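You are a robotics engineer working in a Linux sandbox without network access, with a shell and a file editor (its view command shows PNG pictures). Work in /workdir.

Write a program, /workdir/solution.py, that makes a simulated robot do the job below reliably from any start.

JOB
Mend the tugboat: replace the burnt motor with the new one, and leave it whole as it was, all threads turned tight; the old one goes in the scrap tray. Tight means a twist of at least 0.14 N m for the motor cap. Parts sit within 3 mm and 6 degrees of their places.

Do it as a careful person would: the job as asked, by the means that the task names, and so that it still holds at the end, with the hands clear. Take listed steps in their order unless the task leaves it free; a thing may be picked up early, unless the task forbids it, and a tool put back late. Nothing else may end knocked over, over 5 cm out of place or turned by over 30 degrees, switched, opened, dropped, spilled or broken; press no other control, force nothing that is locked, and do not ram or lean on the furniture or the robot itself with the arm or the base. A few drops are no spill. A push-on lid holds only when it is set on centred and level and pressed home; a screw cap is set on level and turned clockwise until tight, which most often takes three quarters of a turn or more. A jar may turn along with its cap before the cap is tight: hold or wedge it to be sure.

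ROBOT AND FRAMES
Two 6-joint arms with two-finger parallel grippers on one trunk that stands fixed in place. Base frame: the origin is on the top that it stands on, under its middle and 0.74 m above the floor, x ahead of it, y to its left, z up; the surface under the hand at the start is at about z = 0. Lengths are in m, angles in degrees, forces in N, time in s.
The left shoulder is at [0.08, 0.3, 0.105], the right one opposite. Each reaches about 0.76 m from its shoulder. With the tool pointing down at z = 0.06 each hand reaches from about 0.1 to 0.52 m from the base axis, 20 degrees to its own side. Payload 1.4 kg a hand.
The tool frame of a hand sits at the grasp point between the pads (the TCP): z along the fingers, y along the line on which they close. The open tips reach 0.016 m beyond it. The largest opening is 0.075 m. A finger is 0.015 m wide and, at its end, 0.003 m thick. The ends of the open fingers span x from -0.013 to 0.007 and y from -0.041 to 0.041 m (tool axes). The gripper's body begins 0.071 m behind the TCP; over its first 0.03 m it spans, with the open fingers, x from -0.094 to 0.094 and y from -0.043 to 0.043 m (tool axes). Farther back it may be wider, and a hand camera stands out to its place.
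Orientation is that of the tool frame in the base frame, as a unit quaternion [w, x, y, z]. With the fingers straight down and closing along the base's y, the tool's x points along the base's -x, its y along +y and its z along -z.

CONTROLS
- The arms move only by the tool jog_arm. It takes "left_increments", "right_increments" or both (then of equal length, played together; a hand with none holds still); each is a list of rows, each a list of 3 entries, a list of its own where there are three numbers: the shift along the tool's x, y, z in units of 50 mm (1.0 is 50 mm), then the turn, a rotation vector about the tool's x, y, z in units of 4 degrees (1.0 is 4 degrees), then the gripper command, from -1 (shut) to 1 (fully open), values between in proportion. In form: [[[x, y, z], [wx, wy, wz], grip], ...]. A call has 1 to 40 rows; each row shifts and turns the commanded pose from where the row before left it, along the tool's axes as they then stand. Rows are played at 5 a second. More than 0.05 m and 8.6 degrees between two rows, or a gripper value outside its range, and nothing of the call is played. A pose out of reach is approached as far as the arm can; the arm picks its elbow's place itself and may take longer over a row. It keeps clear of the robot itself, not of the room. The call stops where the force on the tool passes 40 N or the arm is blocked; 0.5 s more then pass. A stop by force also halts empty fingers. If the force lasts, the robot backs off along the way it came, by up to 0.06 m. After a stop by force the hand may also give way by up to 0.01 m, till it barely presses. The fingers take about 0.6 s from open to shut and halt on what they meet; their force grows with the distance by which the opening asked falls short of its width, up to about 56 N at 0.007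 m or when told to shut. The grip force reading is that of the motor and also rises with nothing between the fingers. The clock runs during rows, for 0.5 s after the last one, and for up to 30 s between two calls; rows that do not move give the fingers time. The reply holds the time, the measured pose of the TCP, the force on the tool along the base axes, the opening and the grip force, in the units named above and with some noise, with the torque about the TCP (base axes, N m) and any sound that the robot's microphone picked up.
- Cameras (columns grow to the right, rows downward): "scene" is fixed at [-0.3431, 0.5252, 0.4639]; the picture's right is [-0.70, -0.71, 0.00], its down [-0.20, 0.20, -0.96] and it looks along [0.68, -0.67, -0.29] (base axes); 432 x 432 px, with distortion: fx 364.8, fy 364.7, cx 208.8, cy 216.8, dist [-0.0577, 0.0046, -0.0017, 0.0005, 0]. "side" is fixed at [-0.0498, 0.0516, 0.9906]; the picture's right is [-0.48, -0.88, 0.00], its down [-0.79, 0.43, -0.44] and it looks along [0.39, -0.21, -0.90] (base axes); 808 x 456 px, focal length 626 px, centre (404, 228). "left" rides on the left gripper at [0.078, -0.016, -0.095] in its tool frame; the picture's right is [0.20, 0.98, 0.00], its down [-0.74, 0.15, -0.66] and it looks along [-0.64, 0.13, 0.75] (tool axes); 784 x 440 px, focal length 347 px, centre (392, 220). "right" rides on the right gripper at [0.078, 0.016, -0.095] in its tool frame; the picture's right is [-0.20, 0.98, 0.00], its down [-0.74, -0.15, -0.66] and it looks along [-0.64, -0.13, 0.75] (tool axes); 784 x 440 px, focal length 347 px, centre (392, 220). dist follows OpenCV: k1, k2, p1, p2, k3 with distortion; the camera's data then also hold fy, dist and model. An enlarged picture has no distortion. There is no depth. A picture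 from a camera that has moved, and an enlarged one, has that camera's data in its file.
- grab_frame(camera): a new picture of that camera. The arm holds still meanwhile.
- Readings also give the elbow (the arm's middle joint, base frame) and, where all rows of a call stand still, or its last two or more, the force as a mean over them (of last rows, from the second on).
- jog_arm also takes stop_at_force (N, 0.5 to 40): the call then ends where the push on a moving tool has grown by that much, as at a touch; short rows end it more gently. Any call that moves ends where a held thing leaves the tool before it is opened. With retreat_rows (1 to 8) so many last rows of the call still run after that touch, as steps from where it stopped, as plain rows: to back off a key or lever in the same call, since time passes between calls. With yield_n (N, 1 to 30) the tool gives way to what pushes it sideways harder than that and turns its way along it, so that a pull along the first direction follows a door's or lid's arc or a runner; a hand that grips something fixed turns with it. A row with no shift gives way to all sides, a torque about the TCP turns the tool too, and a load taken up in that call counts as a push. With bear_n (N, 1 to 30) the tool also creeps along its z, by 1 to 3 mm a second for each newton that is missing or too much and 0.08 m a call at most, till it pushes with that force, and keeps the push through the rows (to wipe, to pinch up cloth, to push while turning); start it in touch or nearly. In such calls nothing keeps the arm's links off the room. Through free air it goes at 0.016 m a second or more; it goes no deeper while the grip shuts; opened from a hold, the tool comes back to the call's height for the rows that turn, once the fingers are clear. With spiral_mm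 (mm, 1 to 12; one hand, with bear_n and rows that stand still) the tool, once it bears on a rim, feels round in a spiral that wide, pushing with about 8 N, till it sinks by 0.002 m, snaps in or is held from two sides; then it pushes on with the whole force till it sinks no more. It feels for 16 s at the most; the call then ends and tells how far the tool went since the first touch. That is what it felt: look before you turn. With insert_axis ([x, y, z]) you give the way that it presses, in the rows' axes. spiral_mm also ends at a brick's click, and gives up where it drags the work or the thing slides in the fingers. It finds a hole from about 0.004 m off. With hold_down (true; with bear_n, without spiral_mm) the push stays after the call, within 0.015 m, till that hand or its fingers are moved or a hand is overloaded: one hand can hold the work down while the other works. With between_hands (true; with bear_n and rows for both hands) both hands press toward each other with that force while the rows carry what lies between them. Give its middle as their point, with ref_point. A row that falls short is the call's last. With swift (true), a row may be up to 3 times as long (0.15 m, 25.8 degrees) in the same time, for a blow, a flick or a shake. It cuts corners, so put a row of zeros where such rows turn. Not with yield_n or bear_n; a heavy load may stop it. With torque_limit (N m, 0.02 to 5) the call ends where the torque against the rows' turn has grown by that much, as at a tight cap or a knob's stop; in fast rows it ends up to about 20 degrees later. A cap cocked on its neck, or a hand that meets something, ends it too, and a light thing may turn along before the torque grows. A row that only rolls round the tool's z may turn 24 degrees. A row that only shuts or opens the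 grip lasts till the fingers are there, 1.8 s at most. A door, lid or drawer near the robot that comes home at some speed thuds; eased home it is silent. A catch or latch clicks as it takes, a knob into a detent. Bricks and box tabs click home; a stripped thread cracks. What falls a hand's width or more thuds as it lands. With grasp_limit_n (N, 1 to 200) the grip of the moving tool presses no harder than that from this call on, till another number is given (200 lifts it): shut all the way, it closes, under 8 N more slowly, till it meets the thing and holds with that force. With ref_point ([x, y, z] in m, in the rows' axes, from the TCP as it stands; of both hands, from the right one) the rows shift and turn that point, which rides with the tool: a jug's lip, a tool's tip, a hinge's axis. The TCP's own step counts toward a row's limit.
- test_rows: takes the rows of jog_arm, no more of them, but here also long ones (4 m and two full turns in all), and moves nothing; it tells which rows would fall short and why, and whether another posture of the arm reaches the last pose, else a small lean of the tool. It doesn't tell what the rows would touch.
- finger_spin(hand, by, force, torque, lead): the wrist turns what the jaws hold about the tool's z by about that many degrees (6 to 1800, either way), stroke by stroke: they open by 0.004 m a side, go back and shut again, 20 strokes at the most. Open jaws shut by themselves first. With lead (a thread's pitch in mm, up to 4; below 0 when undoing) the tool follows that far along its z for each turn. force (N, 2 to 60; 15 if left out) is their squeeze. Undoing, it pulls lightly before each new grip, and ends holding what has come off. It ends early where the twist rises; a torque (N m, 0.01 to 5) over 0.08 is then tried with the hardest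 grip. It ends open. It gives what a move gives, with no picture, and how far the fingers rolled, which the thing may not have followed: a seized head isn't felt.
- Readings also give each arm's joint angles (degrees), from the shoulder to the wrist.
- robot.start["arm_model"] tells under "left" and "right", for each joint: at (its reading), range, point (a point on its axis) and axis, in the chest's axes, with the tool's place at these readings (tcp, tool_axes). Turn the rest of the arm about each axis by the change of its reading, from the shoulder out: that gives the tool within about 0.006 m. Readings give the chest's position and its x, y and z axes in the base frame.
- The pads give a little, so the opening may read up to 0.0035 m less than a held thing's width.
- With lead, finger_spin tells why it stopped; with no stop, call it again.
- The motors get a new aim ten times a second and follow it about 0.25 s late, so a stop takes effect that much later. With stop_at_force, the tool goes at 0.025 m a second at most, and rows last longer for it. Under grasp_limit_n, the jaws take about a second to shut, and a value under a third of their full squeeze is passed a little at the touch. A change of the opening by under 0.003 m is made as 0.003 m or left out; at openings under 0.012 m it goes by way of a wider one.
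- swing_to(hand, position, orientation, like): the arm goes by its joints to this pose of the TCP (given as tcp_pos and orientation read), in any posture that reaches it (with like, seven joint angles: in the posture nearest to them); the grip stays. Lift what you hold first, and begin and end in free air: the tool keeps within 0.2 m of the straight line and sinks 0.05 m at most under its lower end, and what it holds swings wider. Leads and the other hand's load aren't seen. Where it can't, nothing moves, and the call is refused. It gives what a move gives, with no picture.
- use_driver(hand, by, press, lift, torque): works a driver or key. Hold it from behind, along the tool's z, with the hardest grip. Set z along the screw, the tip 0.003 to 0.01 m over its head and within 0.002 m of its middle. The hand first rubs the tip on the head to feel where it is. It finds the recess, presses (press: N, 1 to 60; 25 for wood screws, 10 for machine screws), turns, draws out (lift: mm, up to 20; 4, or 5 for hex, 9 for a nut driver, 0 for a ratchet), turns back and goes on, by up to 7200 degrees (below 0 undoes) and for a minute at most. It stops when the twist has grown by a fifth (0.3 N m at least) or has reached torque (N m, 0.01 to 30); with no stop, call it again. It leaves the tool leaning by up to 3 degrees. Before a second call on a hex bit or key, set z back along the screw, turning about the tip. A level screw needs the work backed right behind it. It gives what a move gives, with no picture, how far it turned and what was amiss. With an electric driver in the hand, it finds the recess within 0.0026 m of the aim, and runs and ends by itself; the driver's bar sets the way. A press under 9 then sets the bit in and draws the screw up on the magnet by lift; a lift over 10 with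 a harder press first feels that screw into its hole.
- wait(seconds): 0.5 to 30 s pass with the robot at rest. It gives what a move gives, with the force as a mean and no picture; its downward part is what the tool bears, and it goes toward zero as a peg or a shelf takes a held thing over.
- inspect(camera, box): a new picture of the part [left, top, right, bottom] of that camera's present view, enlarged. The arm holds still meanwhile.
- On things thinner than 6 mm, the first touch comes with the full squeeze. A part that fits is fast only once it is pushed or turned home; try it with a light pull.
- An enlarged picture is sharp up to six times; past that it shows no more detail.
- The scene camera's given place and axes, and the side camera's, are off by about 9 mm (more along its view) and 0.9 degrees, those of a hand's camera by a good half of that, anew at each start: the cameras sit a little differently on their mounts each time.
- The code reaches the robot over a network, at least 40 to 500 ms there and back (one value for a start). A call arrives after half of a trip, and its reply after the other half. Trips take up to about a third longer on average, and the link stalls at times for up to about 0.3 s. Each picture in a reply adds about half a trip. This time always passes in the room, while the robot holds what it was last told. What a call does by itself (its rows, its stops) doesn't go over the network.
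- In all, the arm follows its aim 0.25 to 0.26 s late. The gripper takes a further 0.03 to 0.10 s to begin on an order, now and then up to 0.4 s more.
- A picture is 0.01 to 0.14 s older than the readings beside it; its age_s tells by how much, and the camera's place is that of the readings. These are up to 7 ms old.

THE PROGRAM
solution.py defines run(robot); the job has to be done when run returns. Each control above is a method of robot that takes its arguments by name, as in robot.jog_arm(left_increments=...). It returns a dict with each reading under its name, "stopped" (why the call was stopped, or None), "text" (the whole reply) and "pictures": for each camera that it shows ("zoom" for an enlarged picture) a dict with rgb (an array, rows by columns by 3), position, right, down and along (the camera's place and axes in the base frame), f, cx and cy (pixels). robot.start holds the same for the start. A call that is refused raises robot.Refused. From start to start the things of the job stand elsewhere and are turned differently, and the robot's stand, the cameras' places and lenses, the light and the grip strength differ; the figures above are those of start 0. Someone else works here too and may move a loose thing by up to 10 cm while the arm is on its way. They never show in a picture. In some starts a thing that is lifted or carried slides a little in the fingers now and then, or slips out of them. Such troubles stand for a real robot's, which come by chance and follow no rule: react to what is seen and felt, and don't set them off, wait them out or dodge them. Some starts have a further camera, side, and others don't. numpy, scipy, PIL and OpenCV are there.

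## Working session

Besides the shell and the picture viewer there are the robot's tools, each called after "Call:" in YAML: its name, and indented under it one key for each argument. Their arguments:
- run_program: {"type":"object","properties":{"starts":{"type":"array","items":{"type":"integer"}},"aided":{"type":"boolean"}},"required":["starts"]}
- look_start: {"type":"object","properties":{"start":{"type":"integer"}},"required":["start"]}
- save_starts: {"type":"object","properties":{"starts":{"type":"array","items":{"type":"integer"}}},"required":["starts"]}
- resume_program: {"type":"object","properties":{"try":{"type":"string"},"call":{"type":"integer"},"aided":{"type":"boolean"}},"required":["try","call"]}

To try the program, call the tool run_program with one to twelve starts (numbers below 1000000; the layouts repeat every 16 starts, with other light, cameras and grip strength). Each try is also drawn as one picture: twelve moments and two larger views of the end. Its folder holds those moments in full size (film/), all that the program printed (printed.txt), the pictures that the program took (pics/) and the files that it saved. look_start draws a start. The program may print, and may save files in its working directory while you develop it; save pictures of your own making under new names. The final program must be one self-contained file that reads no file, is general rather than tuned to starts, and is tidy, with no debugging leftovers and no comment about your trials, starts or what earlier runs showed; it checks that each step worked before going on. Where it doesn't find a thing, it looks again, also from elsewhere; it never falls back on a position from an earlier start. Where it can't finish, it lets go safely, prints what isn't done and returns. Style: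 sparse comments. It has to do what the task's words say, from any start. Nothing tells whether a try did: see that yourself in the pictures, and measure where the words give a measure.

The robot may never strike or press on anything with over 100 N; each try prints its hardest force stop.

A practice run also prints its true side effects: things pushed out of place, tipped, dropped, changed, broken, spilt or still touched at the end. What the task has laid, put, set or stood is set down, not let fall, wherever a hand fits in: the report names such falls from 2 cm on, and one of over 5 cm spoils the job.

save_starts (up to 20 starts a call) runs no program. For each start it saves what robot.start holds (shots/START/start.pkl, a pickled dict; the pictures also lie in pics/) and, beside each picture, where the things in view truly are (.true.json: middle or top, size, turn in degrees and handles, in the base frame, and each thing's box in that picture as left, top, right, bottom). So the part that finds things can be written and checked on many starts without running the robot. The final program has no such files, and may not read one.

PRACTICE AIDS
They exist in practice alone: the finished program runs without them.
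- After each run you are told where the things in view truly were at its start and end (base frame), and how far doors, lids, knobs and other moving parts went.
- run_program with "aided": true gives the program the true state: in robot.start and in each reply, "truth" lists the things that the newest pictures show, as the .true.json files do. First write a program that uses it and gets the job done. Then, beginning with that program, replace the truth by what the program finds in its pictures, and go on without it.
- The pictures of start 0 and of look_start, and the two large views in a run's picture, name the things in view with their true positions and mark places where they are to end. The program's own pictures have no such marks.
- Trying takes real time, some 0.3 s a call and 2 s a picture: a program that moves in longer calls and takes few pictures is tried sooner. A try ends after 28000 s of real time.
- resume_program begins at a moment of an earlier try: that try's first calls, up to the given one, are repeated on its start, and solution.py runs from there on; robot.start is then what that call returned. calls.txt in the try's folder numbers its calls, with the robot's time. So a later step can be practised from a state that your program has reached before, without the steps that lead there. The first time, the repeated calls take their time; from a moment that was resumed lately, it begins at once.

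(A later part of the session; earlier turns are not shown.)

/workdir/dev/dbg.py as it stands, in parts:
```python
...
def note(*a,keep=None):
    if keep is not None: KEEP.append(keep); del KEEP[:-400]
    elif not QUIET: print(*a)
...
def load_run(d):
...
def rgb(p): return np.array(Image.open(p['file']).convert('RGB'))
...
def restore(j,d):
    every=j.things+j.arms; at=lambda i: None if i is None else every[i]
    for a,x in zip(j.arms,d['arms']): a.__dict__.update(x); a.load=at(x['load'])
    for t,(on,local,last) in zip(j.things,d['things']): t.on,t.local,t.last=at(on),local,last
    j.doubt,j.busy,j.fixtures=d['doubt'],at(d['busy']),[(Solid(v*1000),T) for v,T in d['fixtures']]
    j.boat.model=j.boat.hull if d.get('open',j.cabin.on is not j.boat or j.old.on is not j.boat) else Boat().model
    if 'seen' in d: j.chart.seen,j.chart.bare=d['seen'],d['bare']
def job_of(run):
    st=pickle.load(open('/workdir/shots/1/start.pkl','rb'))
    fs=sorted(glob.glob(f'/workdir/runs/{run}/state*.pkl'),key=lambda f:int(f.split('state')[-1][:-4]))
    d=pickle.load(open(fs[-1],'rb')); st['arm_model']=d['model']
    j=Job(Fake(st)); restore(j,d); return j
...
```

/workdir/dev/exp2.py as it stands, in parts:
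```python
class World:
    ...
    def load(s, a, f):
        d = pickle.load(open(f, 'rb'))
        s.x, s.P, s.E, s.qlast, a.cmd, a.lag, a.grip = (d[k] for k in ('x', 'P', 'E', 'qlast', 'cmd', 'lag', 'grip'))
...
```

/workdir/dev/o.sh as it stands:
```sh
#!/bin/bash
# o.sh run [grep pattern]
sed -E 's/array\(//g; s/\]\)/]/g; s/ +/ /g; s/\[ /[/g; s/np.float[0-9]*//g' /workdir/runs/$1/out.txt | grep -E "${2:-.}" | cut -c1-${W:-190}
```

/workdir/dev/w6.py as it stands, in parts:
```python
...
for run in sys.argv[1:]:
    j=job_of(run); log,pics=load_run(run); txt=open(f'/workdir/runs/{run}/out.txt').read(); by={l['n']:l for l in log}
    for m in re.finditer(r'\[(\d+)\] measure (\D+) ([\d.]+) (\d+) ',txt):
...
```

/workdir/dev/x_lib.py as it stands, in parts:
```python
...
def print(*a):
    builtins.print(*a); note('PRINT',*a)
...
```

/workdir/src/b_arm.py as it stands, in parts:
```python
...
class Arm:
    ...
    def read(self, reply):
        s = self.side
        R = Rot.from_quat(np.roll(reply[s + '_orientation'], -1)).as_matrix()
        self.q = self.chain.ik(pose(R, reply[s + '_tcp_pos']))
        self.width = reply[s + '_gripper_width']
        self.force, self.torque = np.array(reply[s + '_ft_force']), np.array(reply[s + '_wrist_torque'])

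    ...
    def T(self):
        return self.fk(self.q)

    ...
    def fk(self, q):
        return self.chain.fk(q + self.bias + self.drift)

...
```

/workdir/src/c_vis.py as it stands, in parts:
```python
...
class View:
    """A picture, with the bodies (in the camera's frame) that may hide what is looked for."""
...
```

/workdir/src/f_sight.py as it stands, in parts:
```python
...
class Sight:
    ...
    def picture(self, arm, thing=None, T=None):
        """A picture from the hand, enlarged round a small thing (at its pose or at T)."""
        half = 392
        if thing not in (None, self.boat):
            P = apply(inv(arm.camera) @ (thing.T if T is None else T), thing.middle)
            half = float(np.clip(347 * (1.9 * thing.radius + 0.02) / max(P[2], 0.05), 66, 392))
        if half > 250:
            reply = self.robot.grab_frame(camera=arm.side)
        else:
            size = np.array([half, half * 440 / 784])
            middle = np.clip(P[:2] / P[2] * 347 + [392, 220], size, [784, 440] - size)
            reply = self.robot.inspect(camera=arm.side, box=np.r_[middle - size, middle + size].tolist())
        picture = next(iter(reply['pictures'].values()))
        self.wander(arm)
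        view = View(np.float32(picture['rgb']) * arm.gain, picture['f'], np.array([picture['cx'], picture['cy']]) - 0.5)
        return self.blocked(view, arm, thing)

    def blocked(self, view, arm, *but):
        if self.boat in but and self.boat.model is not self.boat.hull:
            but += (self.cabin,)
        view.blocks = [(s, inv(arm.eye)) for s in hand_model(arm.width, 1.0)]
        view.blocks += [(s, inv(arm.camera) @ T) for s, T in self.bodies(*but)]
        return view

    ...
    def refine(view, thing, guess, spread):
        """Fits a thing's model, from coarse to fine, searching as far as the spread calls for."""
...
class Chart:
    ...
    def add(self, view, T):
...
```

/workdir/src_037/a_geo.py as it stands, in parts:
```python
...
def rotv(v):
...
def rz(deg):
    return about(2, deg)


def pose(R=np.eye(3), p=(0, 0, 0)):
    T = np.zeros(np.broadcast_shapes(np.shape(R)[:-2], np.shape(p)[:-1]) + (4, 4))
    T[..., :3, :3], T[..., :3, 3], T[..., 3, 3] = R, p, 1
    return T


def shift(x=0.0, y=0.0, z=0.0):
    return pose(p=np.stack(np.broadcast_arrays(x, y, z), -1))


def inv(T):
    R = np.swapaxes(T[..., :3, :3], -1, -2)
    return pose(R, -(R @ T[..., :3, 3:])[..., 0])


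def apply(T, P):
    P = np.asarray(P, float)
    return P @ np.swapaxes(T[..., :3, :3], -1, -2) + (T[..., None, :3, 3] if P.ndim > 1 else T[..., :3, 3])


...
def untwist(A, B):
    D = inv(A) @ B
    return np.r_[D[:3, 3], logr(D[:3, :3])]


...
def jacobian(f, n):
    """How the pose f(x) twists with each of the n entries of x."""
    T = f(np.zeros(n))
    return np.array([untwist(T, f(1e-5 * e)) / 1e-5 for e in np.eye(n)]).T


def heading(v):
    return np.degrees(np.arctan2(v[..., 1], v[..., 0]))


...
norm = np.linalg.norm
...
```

View /tmp/a.png

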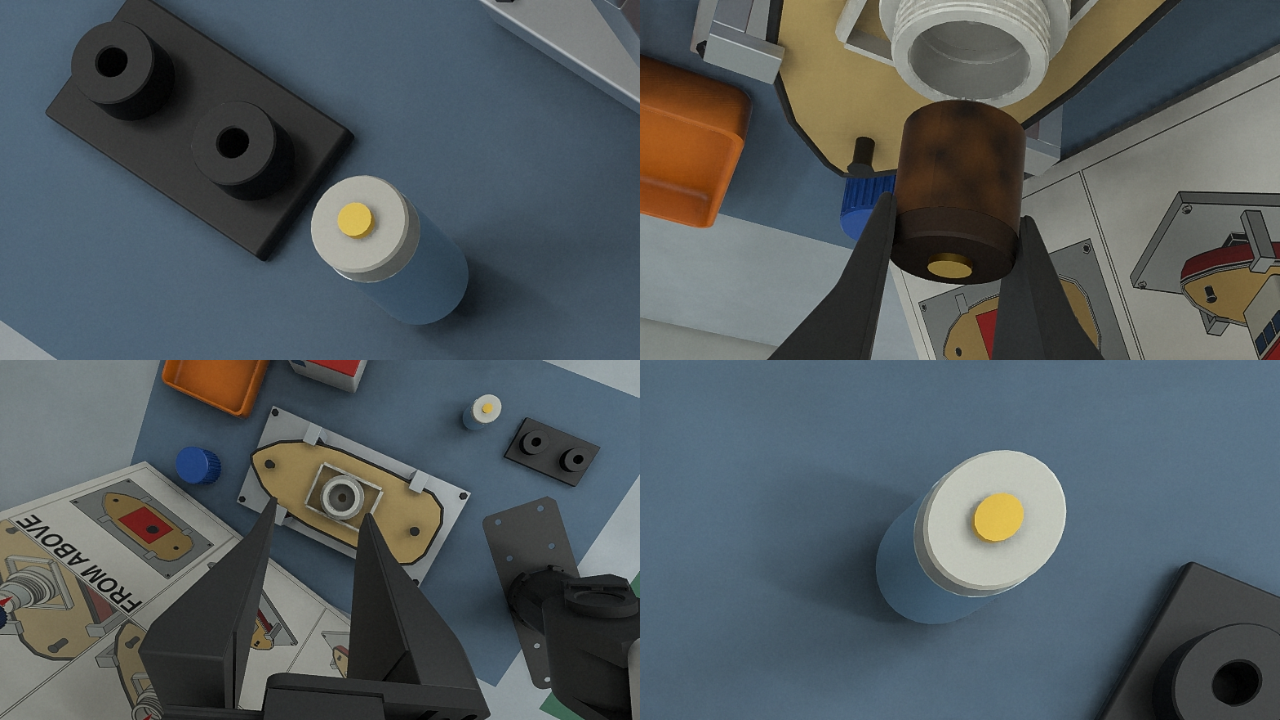

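```bash
cd /workdir; W=200 dev/o.sh 040_start95 "PRINT|STEP|unseen|choose|stroke |target" ; echo; W=200 dev/o.sh 040_start90 "PRINT|STEP|unseen|choose|stroke |target|try" ; echo; W=200 dev/o.sh 040_start87 "PRINT|STEP|unseen|choose|stroke |target|insert"; W=200 dev/o.sh 040_start86 "set burnt|see burnt"
```

```text
[0] STEP find the boat, the tray and the new motor
[15] STEP take the cabin off
[15] choose cabin left 0 0 1.0 0.7 96
[47] target cabin 0.6 [371.01 261.91 0. ]
[55] STEP take the cap off
[55] stroke 3.9 left -20.0 [320 515]
[168] target cap 1.9 [244.14 176.14 0. ]
[176] STEP put the burnt motor in the tray
[176] choose burnt motor right 10 1 1.4 1.1 25
[180] unseen boat 0.16 79
[180] PRINT Trying again: the boat could not be made out.
[182] choose burnt motor right 7 1 1.4 1.0 25
[185] unseen boat 0.08 45
[185] PRINT Trying again: the boat could not be made out.
[187] choose burnt motor right 10 0 1.5 0.9 25
[190] unseen boat 0.17 74
[190] PRINT Trying again: the boat could not be made out.
[192] choose burnt motor right 13 0 1.6 1.0 25
[195] unseen boat 0.12 35
[195] PRINT Trying again: the boat could not be made out.
[197] choose burnt motor left 4 1 1.8 1.0 25
[220] target burnt motor 1.0 [310.83 -105.34 5.94]
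[228] STEP put the new motor in
[228] choose new motor left 21 2 1.0 0.2 1
[242] target new motor 0.9 [389.25 80.76 45.36]
[264] STEP screw the cap on tight
[264] choose cap left 15 0 1.3 0.7 1
[274] target cap 0.9 [389.34 80.76 55.95]
[302] stroke 3.8 left -20.0 [320 515]
[430] STEP put the cabin back
[430] choose cabin left 0 0 1.0 0.3 1
[440] target cabin 1.0 [389.37 80.53 43.95]
[471] PRINT The tugboat is mended.

[0] STEP find the boat, the tray and the new motor
[8] try boat 0.93 310
[9] try tray 0.89 222
[10] try new motor 0.37 34
[11] try new motor 0.35 53
[12] try new motor 0.2 45
[16] try new motor 0.34 68
[17] try new motor 0.35 42
[18] try new motor 0.39 76
[21] try new motor 0.53 36
[22] try new motor 0.34 87
[23] try new motor 0.44 94
[26] try new motor 0.32 30
[27] try new motor 0.38 26
[28] try new motor 0.35 65
[31] try new motor 0.76 191
[31] STEP take the cabin off
[31] choose cabin right 0 6 1.3 1.0 144
[57] target cabin 0.7 [398.88 -151.51 0. ]
[65] STEP take the cap off
[65] stroke 4.1 left -20.0 [310 505]
[194] target cap 1.4 [209.82 118.99 0. ]
[202] STEP put the burnt motor in the tray
[202] choose burnt motor right 10 1 1.4 1.0 25
[228] target burnt motor 0.7 [282.63 -146.71 5.07]
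[236] STEP put the new motor in
[236] choose new motor left 12 14 3.3 2.1 1
[249] target new motor 1.9 [350.17 40.56 45.39]
[282] PRINT Trying again: the new motor is not where it was.
[284] target new motor inf [350.22 40.57 45.38]
[284] target new motor 1.4 [357.8 223.08 12. ]
[286] unseen boat 0.0 0
[292] choose new motor left 12 14 3.0 1.7 1
[302] target new motor 1.9 [350.22 40.58 45.38]
[341] PRINT Trying again: the new motor is not where it was.
[343] target new motor inf [350.3 40.55 45.37]
[343] target new motor 1.4 [293.49 212.94 12. ]
[345] unseen boat 0.0 0
[351] choose new motor left 12 14 3.1 1.8 1
[363] target new motor 1.9 [350.29 40.57 45.37]
[388] STEP screw the cap on tight
[388] choose cap left 18 0 1.4 0.7 1
[400] target cap 0.9 [350.28 40.59 55.97]
[422] stroke 3.8 left -20.0 [310 505]
[550] STEP put the cabin back
[550] choose cabin right 0 6 1.3 0.6 1
[571] target cabin 0.9 [350.22 40.64 43.97]
[613] PRINT The tugboat is mended.

[0] STEP find the boat, the tray and the new motor
[13] STEP take the cabin off
[13] choose cabin left 0 0 0.9 0.6 144
[30] target cabin 0.6 [292.58 220.34 0. ]
[38] STEP take the cap off
[38] stroke 3.8 left -10.0 [310 505]
[142] target cap 1.9 [159.37 97.64 0. ]
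[150] STEP put the burnt motor in the tray
[150] choose burnt motor right 12 1 1.5 1.1 25
[164] target burnt motor 0.9 [240.01 -147.74 3.96]
[172] STEP put the new motor in
[172] choose new motor right 1 19 8.8 1.9 250
[192] target new motor 8.7 [364.63 -99.18 12. ]
[200] choose new motor right 12 14 3.2 1.9 1
[210] target new motor 2.1 [311.37 42.02 45.37]
[222] insert new motor [0. 0.] [-3.09 2.77] 13.6 [2. -0.7 4. ] TRUE 222 [0.3, 0.044, 0.077] 2 [0.059, 0.095]
[225] insert new motor [2.1 -1.94] [1.37 -1.05] 10.9 [1.9 -0.9 4.2] TRUE 225 [0.297, 0.04, 0.074] 1 [0.056, 0.092]
[228] insert new motor lowered -0.1 [0.2 -3.3 7. ] TRUE 228 [0.297, 0.04, 0.063] 1 [0.045, 0.081]
[232] STEP screw the cap on tight
[232] choose cap left 3 3 1.9 1.2 1
[245] target cap 1.0 [311.23 41.95 55.97]
[260] insert cap [0. 0.] [2.22 -1.46] 11.9 [0.6 -0.2 6.3] TRUE 260 [0.296, 0.039, 0.081] 3 [0.065, 0.097]
[263] insert cap [-1.55 1.02] [2.44 -0.8 ] 8.5 [0. -1.4 4.3] TRUE 263 [0.297, 0.04, 0.077] 0 [0.062, 0.091]
[266] insert cap lowered 8.8 [3.2 -0.6 9.8] TRUE 266 [0.297, 0.04, 0.077] 0 [0.062, 0.091]
[269] insert cap [-2.41 1.3 ] [3.58 -1.14] 9.4 [0. -0.8 6.1] TRUE 269 [0.297, 0.04, 0.077] 0 [0.062, 0.091]
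[272] insert cap [-3.31 1.64] [3.92 -1.66] 9.8 [0.6 -4.1 8.1] TRUE 272 [0.297, 0.04, 0.077] 0 [0.062, 0.091]
[275] insert cap [-4.21 2.14] [3.87 -1.76] 10.0 [3. -4.4 7.2] TRUE 275 [0.297, 0.04, 0.077] 0 [0.062, 0.091]
[278] insert cap [-5.11 2.67] [4.04 -1.91] 10.1 [1.9 -5.4 8.1] TRUE 278 [0.297, 0.04, 0.077] 0 [0.062, 0.091]
[281] insert cap [-6.01 3.24] [4.1 -1.67] 10.2 [2. -4.9 7.2] TRUE 281 [0.297, 0.04, 0.077] 0 [0.062, 0.091]
[284] insert cap [-6.91 3.74] [3.62 -2.1 ] 10.0 [2.4 -6.8 9. ] TRUE 284 [0.297, 0.04, 0.077] 0 [0.062, 0.091]
[287] insert cap [-7.81 4.38] [3.11 -2.28] 9.6 [3.8 -6.1 8.8] TRUE 287 [0.297, 0.04, 0.077] 0 [0.062, 0.091]
[290] insert cap [-8.71 5.06] [1.85 -1.45] 7.6 [3.6 -6.5 9. ] TRUE 290 [0.297, 0.04, 0.077] 0 [0.062, 0.091]
[293] insert cap lowered 7.7 [1.3 -2.3 10.1] TRUE 293 [0.297, 0.04, 0.077] 0 [0.062, 0.091]
[296] insert cap [-9.27 5.49] [1.95 -1.51] 7.8 [1.7 -6. 7.6] TRUE 296 [0.297, 0.04, 0.077] 0 [0.062, 0.091]
[299] insert cap lowered 7.7 [-0.5 -1.1 8.3] TRUE 299 [0.297, 0.04, 0.077] 0 [0.062, 0.091]
[302] insert cap [-9.85 5.95] [1.7 -1.28] 7.5 [4.8 -5.9 8.3] TRUE 302 [0.297, 0.04, 0.077] 0 [0.062, 0.091]
[305] insert cap lowered 7.5 [1. -1.8 9.4] TRUE 305 [0.297, 0.04, 0.077] 0 [0.062, 0.091]
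[305] PRINT Trying again: the cap would not go in.
[307] target cap 1.4 [310.75 42.09 55.97]
[319] insert cap [0. 0.] [0.28 -0.6 ] 6.5 [-0.7 -1.5 4.9] TRUE 319 [0.297, 0.04, 0.077] 0 [0.062, 0.091]
[322] insert cap lowered 7.1 [5.6 -4.4 10.8] TRUE 322 [0.297, 0.04, 0.077] 0 [0.062, 0.091]
[326] stroke 3.8 left -20.0 [305 500]
[421] STEP put the cabin back
[421] choose cabin left 0 0 0.9 0.3 1
[431] target cabin 0.8 [310.33 42.21 43.97]
[446] insert cabin [0. 0.] [1.92 -1.92] 4.6 [-1.6 -2. 7. ] TRUE 446 [0.295, 0.039, 0.085] 0 [0.049, 0.121]
[449] insert cabin [-1.34 1.35] [0.46 -0.12] 1.3 [-1.1 -0.6 4.2] TRUE 449 [0.297, 0.041, 0.081] 1 [0.045, 0.118]
[452] insert cabin lowered 1.0 [1.4 -1.9 9.2] TRUE 452 [0.297, 0.04, 0.081] 1 [0.045, 0.118]
[461] PRINT The tugboat is mended.
[219] set burnt motor [1.93 -0.56 -0.02 -2.48 -2.31 -1.04] [-0.7 -2.2 10.9] TRUE 219 [0.227, -0.198, 0.021] 1 [0.004, 0.039]
[222] see burnt motor 0.8 164 [0.6 1.2 0.6 -15.6 4.9 -2.8]
```

```bash
cd /workdir; W=200 dev/o.sh 040_start95 | awk -F'[][]' '$2<=15 || ($2>=176 && $2<=200)' | cut -c1-170; cat dev/v1.py; cat dev/v2.py; cat dev/v4.py
```

```text
[0] STEP find the boat, the tray and the new motor
[0] real 0 cpu 1
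[8] eye right 0.79 168 [-2.02 3.32 -4.97 -1.81 -2.02 1.02]
[8] search boat [(0.09, [386., 52.]), (0.05, [585., -42.]), (0.05, [534., -71.]), (0.04, [290., -98.]), (0.04, [492., -195.])]
[8] try boat 0.9 246
[8] see boat 0.9 246 [-20.9 -6. -28.6 -96.3 -13.4 207.8]
[8] see boat 0.89 246 [-0.1 -0.2 -0.1 -0.3 0.8 0.5]
[8] search tray [(0.32, [331., -105.])]
[9] try tray 0.75 188
[9] see tray 0.75 188 [-1. -0.8 4.8 -8.6 -2.3 211.3]
[9] search new motor [(0.26, [292., 49.]), (0.21, [98., 204.]), (0.2, [316., -160.]), (0.2, [374., -128.]), (0.2, [377., -88.]), (0.19, [14., 54.]), (0.17, [439., -43.]),
[10] try new motor 0.94 188
[10] see new motor 0.94 188 [-0.3 -1.5 2.2 -21.1 21.2 -1.3]
[13] eye left 0.8 156 [0.02 3.8 1.42 -0.36 1.87 -2.06]
[13] see boat 0.97 313 [-8.4 -11.6 -1.5 4.9 -6.3 49.6]
[13] look [0.36 0.26 -0. ] left 0.13 [22. -9. 99. 85. 113. -104.]
[15] see boat 0.92 54 [-5.6 -8.5 -6.1 -17. 0.1 -0.5]
[15] clutter [[[-198.0, -140.0], [-128.0, -140.0], [-128.0, -102.0], [-198.0, -102.0]]]
[15] leaflet [0. 121.] [-0.4 0.4]
[15] STEP take the cabin off
[15] real 43 cpu 10
[15] choose cabin left 0 0 1.0 0.7 96
[176] see cap 0.71 155 [-0.8 -0.4 1.7 3. 0.5 0.7]
[176] STEP put the burnt motor in the tray
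[176] real 322 cpu 30
[176] choose burnt motor right 10 1 1.4 1.1 25
[180] unseen boat 0.16 79
[180] PRINT Trying again: the boat could not be made out.
[182] choose burnt motor right 7 1 1.4 1.0 25
[185] unseen boat 0.08 45
[185] PRINT Trying again: the boat could not be made out.
[187] choose burnt motor right 10 0 1.5 0.9 25
[190] unseen boat 0.17 74
[190] PRINT Trying again: the boat could not be made out.
[192] choose burnt motor right 13 0 1.6 1.0 25
[195] unseen boat 0.12 35
[195] PRINT Trying again: the boat could not be made out.
[197] choose burnt motor left 4 1 1.8 1.0 25
import sys; exec(open('/workdir/dev/dbg.py').read())
run=sys.argv[1]; j=job_of(run); log,pics=load_run(run); ims=[]
for n in map(int,sys.argv[2:]):
    arm,view=at_call(j,pics,n); j.wander(arm)
    fit=j.sight(arm,j.blocked(view,arm,j.boat),j.boat,j.boat.T)
    print(n,fit.share,fit.count,arm.bias,arm.drift)
    o=draw(KEEP[-1]); wire(o,view,[(s,inv(arm.eye)) for s in hand_model(arm.width)[1:]]); ims.append(o)
sheet(ims,2 if len(ims)>1 else 1)
import sys; exec(open('/workdir/dev/dbg.py').read())
run=sys.argv[1]; j=job_of(run); log,pics=load_run(run); ims=[]
for n in map(int,sys.argv[2:]):
    arm,view=at_call(j,pics,n); o=paint(view)
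    wire(o,view,[(s,inv(arm.camera)@T) for s,T in j.bodies()]); ims.append(o); print(n,arm.q,arm.bias)
sheet(ims,2 if len(ims)>1 else 1)
import sys; exec(open('/workdir/dev/dbg.py').read())
ims=[]
for spec in sys.argv[1:]:
    run,name,ns=spec.split(':'); j=job_of(run); log,pics=load_run(run)
    for n in map(int,ns.split(',')):
        arm,view=at_call(j,pics,n); j.wander(arm); part=getattr(j,name); KEEP.clear()
        if part.on is None: j.see(arm,part,0.003,view)
        else: j.measure(arm,part,view)
        o=draw(KEEP[-1],784); ims.append(o[:,130:654] if o.shape[1]>600 else o)
sheet(ims,3)
```

```bash
cd /workdir; python3 dev/v1.py 040_start95 180 185 13 15
```

```text
180 0.1541501976284585 78 [ 0.52 -6.07  1.32 -0.09  0.49 -1.33] [-0.   -0.01  0.01 -0.    0.   -0.  ]
185 0.07977736549165121 43 [ 0.52 -6.07  1.32 -0.09  0.49 -1.33] [-0.   -0.    0.01 -0.    0.   -0.  ]
13 0.9529780564263323 304 [0. 0. 0. 0. 0. 0.] [0. 0. 0. 0. 0. 0.]
15 0.9152542372881356 54 [-0.8   3.22 -3.03  1.52  0.02  2.07] [-0.01  0.03 -0.03  0.02  0.    0.02]
```

View /tmp/a.png

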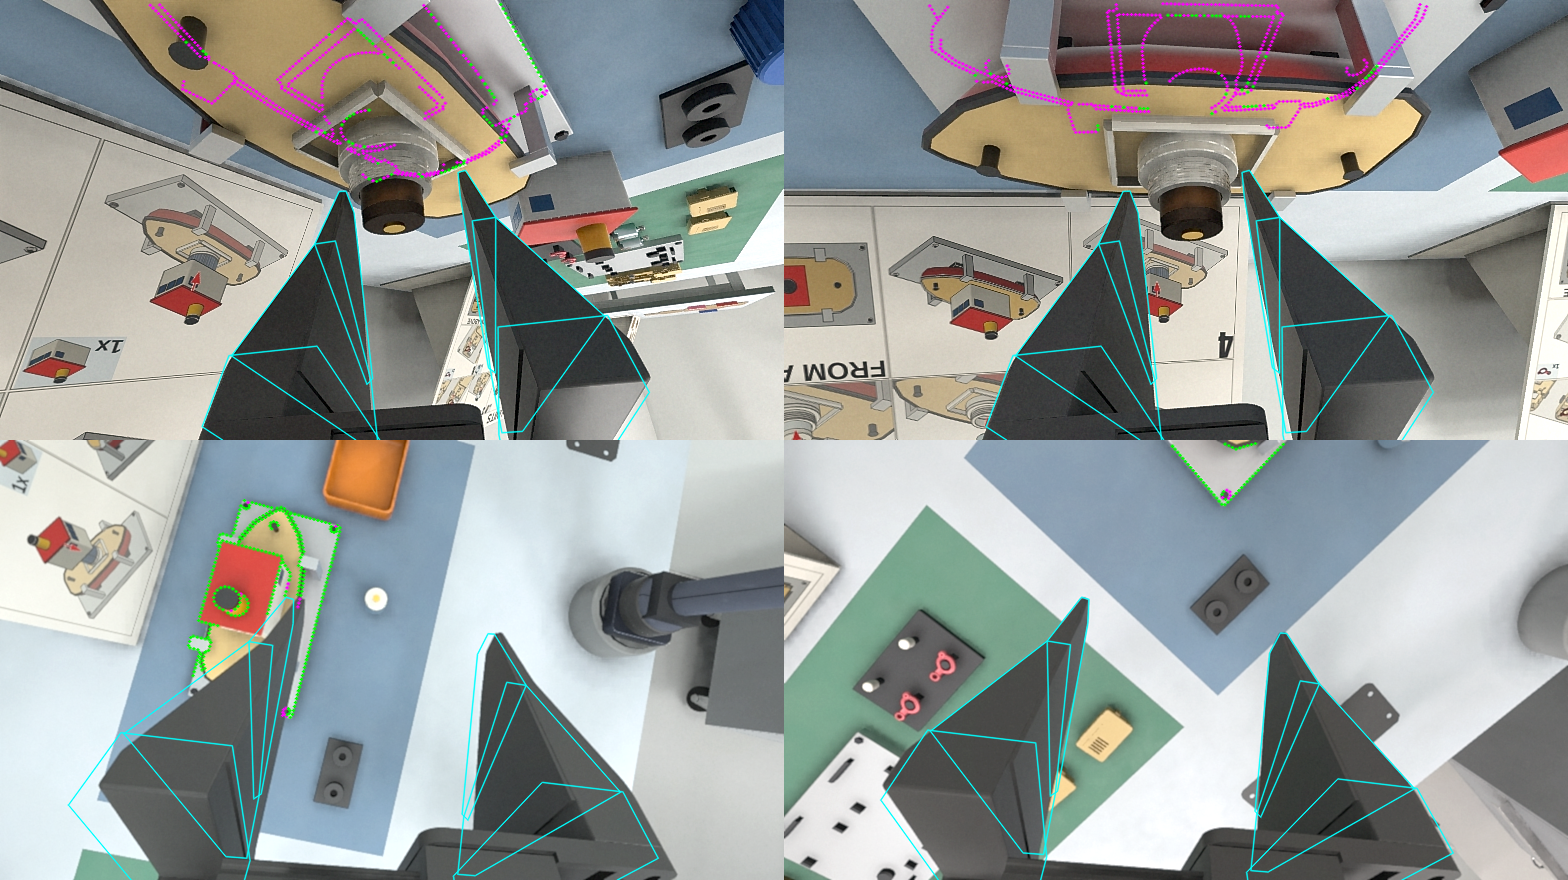

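```bash
cd /workdir/dev; ls -d ../runs/03[3-9]* ../runs/04* | wc -l; du -sh ../runs; cat > k1.py <<'E'
# cache all boat sightings of a run: (n, arm, q, eye, Tfit(cam frame), information)
import sys; exec(open('/workdir/dev/dbg.py').read()); QUIET=True
import re
for run in sys.argv[1:]:
    run=os.path.basename(run); out=f'/workdir/runs/{run}/boats.pkl'
    if os.path.exists(out): continue
    try: j=job_of(run); log,pics=load_run(run)
    except Exception as e: print(run,e); continue
    txt=open(f'/workdir/runs/{run}/out.txt').read()
    ns=sorted({int(n) for n in re.findall(r'\[(\d+)\] (?:see|unseen) boat',txt)})
    end=job_of(run); eyes=[a.eye for a in end.arms]; gains=[a.gain for a in end.arms]
    res=[]; frames={l['n']:(l,last,p) for l,last,p in pics if l['name']=='grab_frame'}
    states=[(l['n'],l['state']) for l in log if l.get('state')]
    per=[0,0]
    for n in ns:
        n=max(k for k in frames if k<=n)
        if res and res[-1]['n']==n: continue
        l,last,p=frames[n]; i=['right','left'].index(l['kw']['camera'])
        per[i]+=1
        if per[i]>10 and per[i]%6: continue
        nxt=[s for k,s in states if k>n]
        if not nxt: break
        restore(j,nxt[0]); arm=j.arms[i]; q=l['state']['arms'][i]['q']; arm.q=q; arm.width=l['state']['arms'][i]['width']
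        arm.eye=eyes[i]
        view=j.blocked(View(np.float32(rgb(p))*gains[i],p['f'],np.array([p['cx'],p['cy']])-0.5),arm,j.boat)
        g=inv(arm.camera)@j.boat.T
        S=np.diag([0.002**2]*3+[0.03**2]*3)
        fit=j.refine(view,j.boat,g,S)
        if fit.share<0.6:
            S=np.diag([0.02**2]*3+[0.06**2]*3); fit=j.refine(view,j.boat,g,S)
            if fit.share>0.3: fit=j.refine(view,j.boat,fit.T,S)
        if fit.share>0.6 and fit.count>40:
            S=np.diag([0.003**2]*3+[0.03**2]*3); fit=j.refine(view,j.boat,fit.T,S)
            res.append(dict(n=n,arm=i,q=q,eye=arm.eye,T=fit.T,L=np.linalg.inv(fit.spread)-np.linalg.inv(S),share=fit.share,count=fit.count,pred=(l['state']['arms'][i]['bias'],l['state']['arms'][i]['drift'],l['state']['things'][0][1])))
        else: print(run,n,'no fit',round(fit.share,2))
    pickle.dump(res,open(out,'wb')); print(run,len(res),flush=True)
E
(python3 k1.py ../runs/040* > /tmp/k1a.txt 2>&1 &) ; timeout 500 python3 k1.py ../runs/037* > /tmp/k1b.txt 2>&1; cat /tmp/k1a.txt /tmp/k1b.txt
```

```text
39
3.8G	../runs
040_start80 210 no fit 0.54
040_start80 26
040_start81 163 no fit 0.58
040_start81 27
040_start83 28
037_start64 121 no fit 0.0
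037_start64 27
037_start66 38 no fit 0.75
037_start66 18
037_start68 31
```

```bash
cd /workdir/dev; pkill -f k1.py; ls -d ../runs/037* ; export OMP_NUM_THREADS=1 OPENBLAS_NUM_THREADS=1; (python3 k1.py ../runs/040* > /tmp/k1a.txt 2>&1 &) ; time timeout 500 python3 k1.py ../runs/037* > /tmp/k1b.txt 2>&1; cat /tmp/k1a.txt /tmp/k1b.txt
```

```text
../runs/037_start64
../runs/037_start66
../runs/037_start68
../runs/037_start73
../runs/037_start75
../runs/037_start76
../runs/037_start77
../runs/037_start78
040_start85 32 no fit 0.92
040_start85 25
040_start86 32
037_start73 21
037_start75 33
037_start76 34 no fit 0.57
037_start76 137 no fit 0.58
037_start76 20
real	8m20.127s
user	0m58.835s
sys	1m29.107s
```

```bash
top -bn1 | head -15; free -m; df -h /workdir /tmp; cat /tmp/k1a.txt
```

```text
top - 10:09:05 up  6:28,  0 users,  load average: 3.77, 3.71, 2.75
Tasks: 72 total, 2 running, 70 sleep, 0 d-sleep, 0 stopped, 0 zombie
%Cpu(s): 50.0 us,  0.0 sy,  0.0 ni, 50.0 id,  0.0 wa,  0.0 hi,  0.0 si,  0.0 st 
MiB Mem :   3987.2 total,   1602.9 free,   2438.9 used,    138.8 buff/cache     
MiB Swap:      0.0 total,      0.0 free,      0.0 used.   1548.3 avail Mem 

  PID USER      PR  NI    VIRT    RES    SHR S  %CPU  %MEM     TIME+ COMMAND
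 8622 agent     20   0 2553440   2.1g  17844 R  98.2  54.0   2:34.96 python3.13
    1 root      10 -10   66304  13808   9944 S   0.0   0.3   1:59.83 process_a+
    2 root      20   0       0      0      0 S   0.0   0.0   0:00.00 kthreadd
    3 root      20   0       0      0      0 S   0.0   0.0   0:00.00 pool_work+
    4 root       0 -20       0      0      0 I   0.0   0.0   0:00.00 kworker/R+
    5 root       0 -20       0      0      0 I   0.0   0.0   0:00.00 kworker/R+
    6 root       0 -20       0      0      0 I   0.0   0.0   0:00.00 kworker/R+
    7 root       0 -20       0      0      0 I   0.0   0.0   0:00.00 kworker/R+
               total        used        free      shared  buff/cache   available
Mem:            3987        2438        1602          13         139        1548
Swap:              0           0           0
Filesystem      Size  Used Avail Use% Mounted on
/dev/vda        252G  5.5G   76G   7% /
/dev/vda        252G  5.5G   76G   7% /
040_start85 32 no fit 0.92
040_start85 25
040_start86 32
040_start87 32
```

```bash
cd /workdir/dev; pkill -f k1.py; sed -i 's/del KEEP\[:-400\]/del KEEP[:-30]/' dbg.py; export OMP_NUM_THREADS=1 OPENBLAS_NUM_THREADS=1; (python3 k1.py ../runs/040* ../runs/033* > /tmp/k1a.txt 2>&1 &) ; time timeout 500 python3 k1.py ../runs/037* ../runs/03[4-6]* > /tmp/k1b.txt 2>&1; sleep 20; cat /tmp/k1a.txt /tmp/k1b.txt | tr '\n' ';'
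```

```text
040_start88 32;040_start90 38;040_start95 185 no fit 0.25;040_start95 190 no fit 0.26;040_start95 195 no fit 0.15;040_start95 25;040_start98 124 no fit 0.0;040_start98 204 no fit 0.79;040_start98 23;033_start32 5;033_start35 157 no fit 0.0;033_start35 26;033_start38 30;033_start39 22;037_start77 24;037_start78 25;034_start48 35 no fit 0.83;034_start48 700 no fit 0.0;034_start48 42;034_start49 20;034_start52 351 no fit 0.0;034_start52 381 no fit 0.0;034_start52 411 no fit 0.0;034_start52 26;034_start53 24;034_start56 28;034_start58 208 no fit 0.0;034_start58 22;034_start61 2;035_start3 0;036_start3 0;
real	1m47.520s
user	1m45.543s
sys	0m0.405s
```

```bash
cd /workdir/dev; cat > k2.py <<'E'
import sys; exec(open('/workdir/dev/dbg.py').read()); QUIET=True
W=np.array([0,0,0.06])
def batch(j,S,B0,x,SB=2.0,D=0.3):
    # x: 12 biases + 6 boat ; drift as GP noise
    n=len(S)
    for it in range(3):
        Js=[];r=[];Jq=[]
        for s in S:
            ch=j.arms[s['arm']].chain; i=6*s['arm']
            f=lambda y: inv(ch.fk(s['q']+x[i:i+6]+y[:6])@s['eye'])@pose(rotv(x[15:]+y[9:])@B0[:3,:3],B0[:3,3]+x[12:15]+y[6:9])
            J=jacobian(f,12); M=np.zeros((6,18)); M[:,i:i+6]=J[:,:6]; M[:,12:]=J[:,6:]; Js.append(M); Jq.append(J[:,:6]); r.append(untwist(f(np.zeros(12)),s['T']))
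        R=np.zeros((6*n,6*n))
        for a in range(n):
            for b in range(n):
                if S[a]['arm']==S[b]['arm']:
                    k=np.exp(-norm((S[a]['q']-S[b]['q'])*[1,1,1,1,1,0.3])/40)*D**2+(a==b)*0.1**2
                    R[6*a:6*a+6,6*b:6*b+6]=k*Jq[a]@Jq[b].T
            R[6*a:6*a+6,6*a:6*a+6]+=np.linalg.inv(S[a]['L']+np.eye(6)*10)
        J=np.concatenate(Js); r=np.concatenate(r); Ri=np.linalg.inv(R)
        P=np.diag(1/np.square([SB]*12+[0.3,0.3,1e-4,8e-4,8e-4,1]))
        H=J.T@Ri@J+P; x=x+np.linalg.solve(H,J.T@Ri@r-P@x)
    return x,np.linalg.inv(H)
rows=[]
for f in sorted(glob.glob('/workdir/runs/*/boats.pkl')):
    run=f.split('/')[-2]; S=pickle.load(open(f,'rb'))
    if len(S)<10: continue
    j=job_of(run); B=j.boat.T; B0=pose(rz(heading(B[:3,0])),B[:3,3]*[1,1,0])
    xa,_=batch(j,S,B0,np.zeros(18)); done=set(); line=''
    for k,s in enumerate(S):
        d=norm(apply(s['T'],W))
        if d<0.2 and s['arm'] not in done and k:
            done.add(s['arm']); ch=j.arms[s['arm']].chain; i=6*s['arm']
            b,dr,Bl=s['pred']; cam=ch.fk(s['q']+b+dr)@s['eye']
            e0=apply(cam@s['T'],W)-apply(Bl,W)
            x,C=batch(j,S[:k],B0,np.zeros(18))
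            f=lambda y: inv(ch.fk(s['q']+(x+y)[i:i+6])@s['eye'])@pose(rotv((x+y)[15:])@B0[:3,:3],B0[:3,3]+(x+y)[12:15])@shift(*W)
            e1=cam[:3,:3]@(apply(s['T'],W)-f(np.zeros(18))[:3,3]); J=jacobian(f,18)[:3]
            sd=np.sqrt(np.linalg.eigvalsh(J@C@J.T)[-1])
            line+=f" | arm{s['arm']} views {sum(t['arm']==s['arm'] for t in S[:k])} old {np.round(e0*1e3).astype(int)} new {np.round(e1*1e3).astype(int)} sd {sd*1e3:.0f}"
            rows.append((norm(e0),norm(e1),sd))
    print(run[4:],np.round(xa[:12],1),line)
print(np.sqrt(np.mean(np.square(rows),0))*1e3,np.max(rows,0)*1e3)
E
OMP_NUM_THREADS=1 python3 k2.py | sed -E 's/ +/ /g'
```

```text
start35 [-0.2 -0.1 0.1 2.1 0.3 -2.2 -0.7 0.8 -1.2 2.2 -1.1 1.2] | arm1 views 1 old [0 2 2] new [0 1 3] sd 6
start38 [-1.1 0.5 -0.7 -0.4 0.7 3.2 -0.5 0.6 -1. -1.6 -1.4 1.8] | arm1 views 1 old [3 5 5] new [1 4 4] sd 7 | arm0 views 1 old [ 2 -4 -3] new [ 2 -3 -2] sd 7
start39 [ 0.3 -1.7 -0.5 -2.3 2.1 -1.2 1.2 1.1 -0.9 -0.1 2.1 -2.5] | arm1 views 1 old [0 1 3] new [-1 -1 1] sd 6
start48 [-0.9 1.1 -0.9 1.7 -1.3 -2.4 0.9 -0.5 0.4 1.7 0.4 -1.8] | arm0 views 1 old [ 0 -1 0] new [-1 -2 -1] sd 4 | arm1 views 3 old [ 7 -3 1] new [ 5 -3 8] sd 4
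start49 [-0.4 0.7 -0.3 1. 1. -0.7 -1.4 -0.5 -0.1 -1. -2.5 -1.1] | arm0 views 2 old [-4 2 0] new [-3 1 0] sd 4
start52 [-1.1 1.2 -0.8 4.4 0.2 -4. -1. 0.2 -0.4 2.8 -2. -3.6] | arm1 views 3 old [4 1 7] new [ 3 3 11] sd 4 | arm0 views 1 old [-3 -1 -3] new [ 0 -4 0] sd 8
start53 [-2. -0.1 -1.3 -1.2 0.4 -0.9 -1. 0.5 -1.2 -3.9 -1.8 -7.1] | arm1 views 1 old [ 8 13 7] new [ 6 10 1] sd 7
start56 [ 1.1 1.2 -1.6 2.8 3.5 -2.7 2.4 0.2 0.5 5.1 0.4 -3.4] | arm1 views 1 old [ 4 4 -7] new [ 0 0 -6] sd 7 | arm0 views 1 old [ 4 -2 0] new [ 8 -4 7] sd 7
start58 [ 0.6 -0.5 -0.8 0.7 1.9 -1. -0.2 0.1 -0.5 0.9 -0.7 -2.1] | arm1 views 4 old [3 2 4] new [0 1 1] sd 2
start64 [-0.6 0.1 -0.1 1.6 -1.3 -2. 0.1 -0.5 0.3 1.7 0.2 -2.8] | arm0 views 1 old [ 0 -2 0] new [-1 -2 -1] sd 4 | arm1 views 4 old [9 5 6] new [ 5 -2 16] sd 4
start66 [-0.3 1.9 -2.5 1.8 0.4 -3.6 -0.2 0.5 -0.6 0.2 -1. 2. ] | arm1 views 1 old [-6 -4 -1] new [1 3 0] sd 5
start68 [-1. 1.4 -1. 4.4 0.2 -3.9 -0.8 0.3 -0.3 2.9 -1.8 -3.5] | arm1 views 2 old [4 2 0] new [3 5 1] sd 7 | arm0 views 1 old [-4 -1 -5] new [-1 -2 -1] sd 8
start73 [-1.5 1.4 -1.5 3.3 0.4 4.5 -0.9 0.3 -0.6 0.3 -1.6 1.4] | arm1 views 1 old [2 6 5] new [0 2 3] sd 6
start75 [-1.3 -0. 0. 1.3 -0.1 -1.2 -1.3 0.9 -1.7 0.2 -1.5 0.8] | arm1 views 3 old [-1 0 1] new [-2 2 -1] sd 3 | arm0 views 1 old [-1 -7 -4] new [ 0 -2 1] sd 8
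start76 [ 1.3 1.7 -3.4 -0.1 0.9 1. 2.5 0.6 -1.1 1.9 1. 2.1] | arm1 views 2 old [ 1 -1 7] new [1 1 7] sd 4
start77 [-0. 0.1 -0.1 2.6 0.8 -0.8 -0.7 0.5 -0.6 1.8 -1.3 2.8] | arm1 views 1 old [ 0 -3 5] new [ 0 -2 5] sd 6
start78 [-0.4 0.1 -0.1 1.6 -0.1 0. -0.2 0.8 -0.7 3.5 -3.5 -2. ] | arm1 views 3 old [-3 3 2] new [0 1 3] sd 3 | arm0 views 1 old [-2 -3 -2] new [-1 -2 -1] sd 5
start80 [-0.6 0.2 -0.1 1.4 -1.2 -1.2 1. -1.2 0.6 2.3 0.4 -1. ] | arm0 views 1 old [ 0 -2 0] new [ 0 -3 0] sd 4 | arm1 views 4 old [6 3 1] new [ 3 4 10] sd 3
start81 [-0.6 0.8 -0.7 1.3 0.9 -0.8 -1.1 0.1 -0.8 -0.1 -2.4 -0.9] | arm0 views 2 old [-4 4 0] new [-4 3 -1] sd 4 | arm1 views 1 old [3 2 2] new [ -5 -12 14] sd 7
start83 [-0. 1.5 -1.9 2.6 -0. -3.5 0.3 -0.3 0.2 1.7 -1. 1.1] | arm1 views 2 old [ 1 -3 0] new [0 1 4] sd 5 | arm0 views 1 old [ 2 1 26] new [ 0 7 17] sd 8
start85 [-1. 1. -1.8 -2.1 0.2 -0.4 0.1 -0.1 -0.5 -4.1 -1.7 -6.5] | arm1 views 1 old [10 13 9] new [ 7 10 1] sd 7 | arm0 views 1 old [ 5 -8 -6] new [ 6 -8 2] sd 7
start86 [-1.2 0.2 -0.5 -0.3 0.7 3. -0.6 0.5 -1.1 -1.6 -1.4 2.1] | arm1 views 1 old [3 5 7] new [2 4 5] sd 7 | arm0 views 1 old [ 3 -4 -2] new [ 3 -4 -2] sd 7
start87 [ 1. -0.3 -0.4 -3.5 1.4 -1.4 2.5 0.9 -0.8 0.1 2.2 -2.2] | arm1 views 1 old [2 4 2] new [0 1 0] sd 6 | arm0 views 1 old [ 7 -6 3] new [ 7 -7 5] sd 7
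start88 [ 1.4 -0.5 0.4 1.8 3.3 -2.1 1.8 0.2 0.6 5.2 0.4 -3.2] | arm0 views 1 old [ 2 -1 5] new [ 8 -2 7] sd 7 | arm1 views 1 old [ 1 5 -8] new [ 0 2 -9] sd 8
start90 [ 0.2 0.8 -1.1 0.4 1.1 -1.6 0.5 0.5 -0.8 1. -0.8 -2.4] | arm0 views 1 old [0 1 5] new [1 1 8] sd 8 | arm1 views 4 old [0 2 2] new [-2 3 0] sd 2
start95 [ 1.2 2. -3.5 -0.9 -1. -5.5 2.5 0.2 -0.4 1.2 0.3 0.7] | arm1 views 2 old [-1 -6 2] new [ 0 -1 4] sd 4 | arm0 views 1 old [ 5 0 42] new [ 3 3 27] sd 9
start98 [-1.1 1.7 -2.1 2.2 -0.2 -4.4 -0.3 0.5 -0.4 0.1 -0.8 1.8] | arm0 views 3 old [0 0 1] new [0 1 1] sd 2 | arm1 views 1 old [-10 -14 -5] new [1 2 0] sd 5
[10.54 8.81 5.83] [42.05 27.27 8.52]
```

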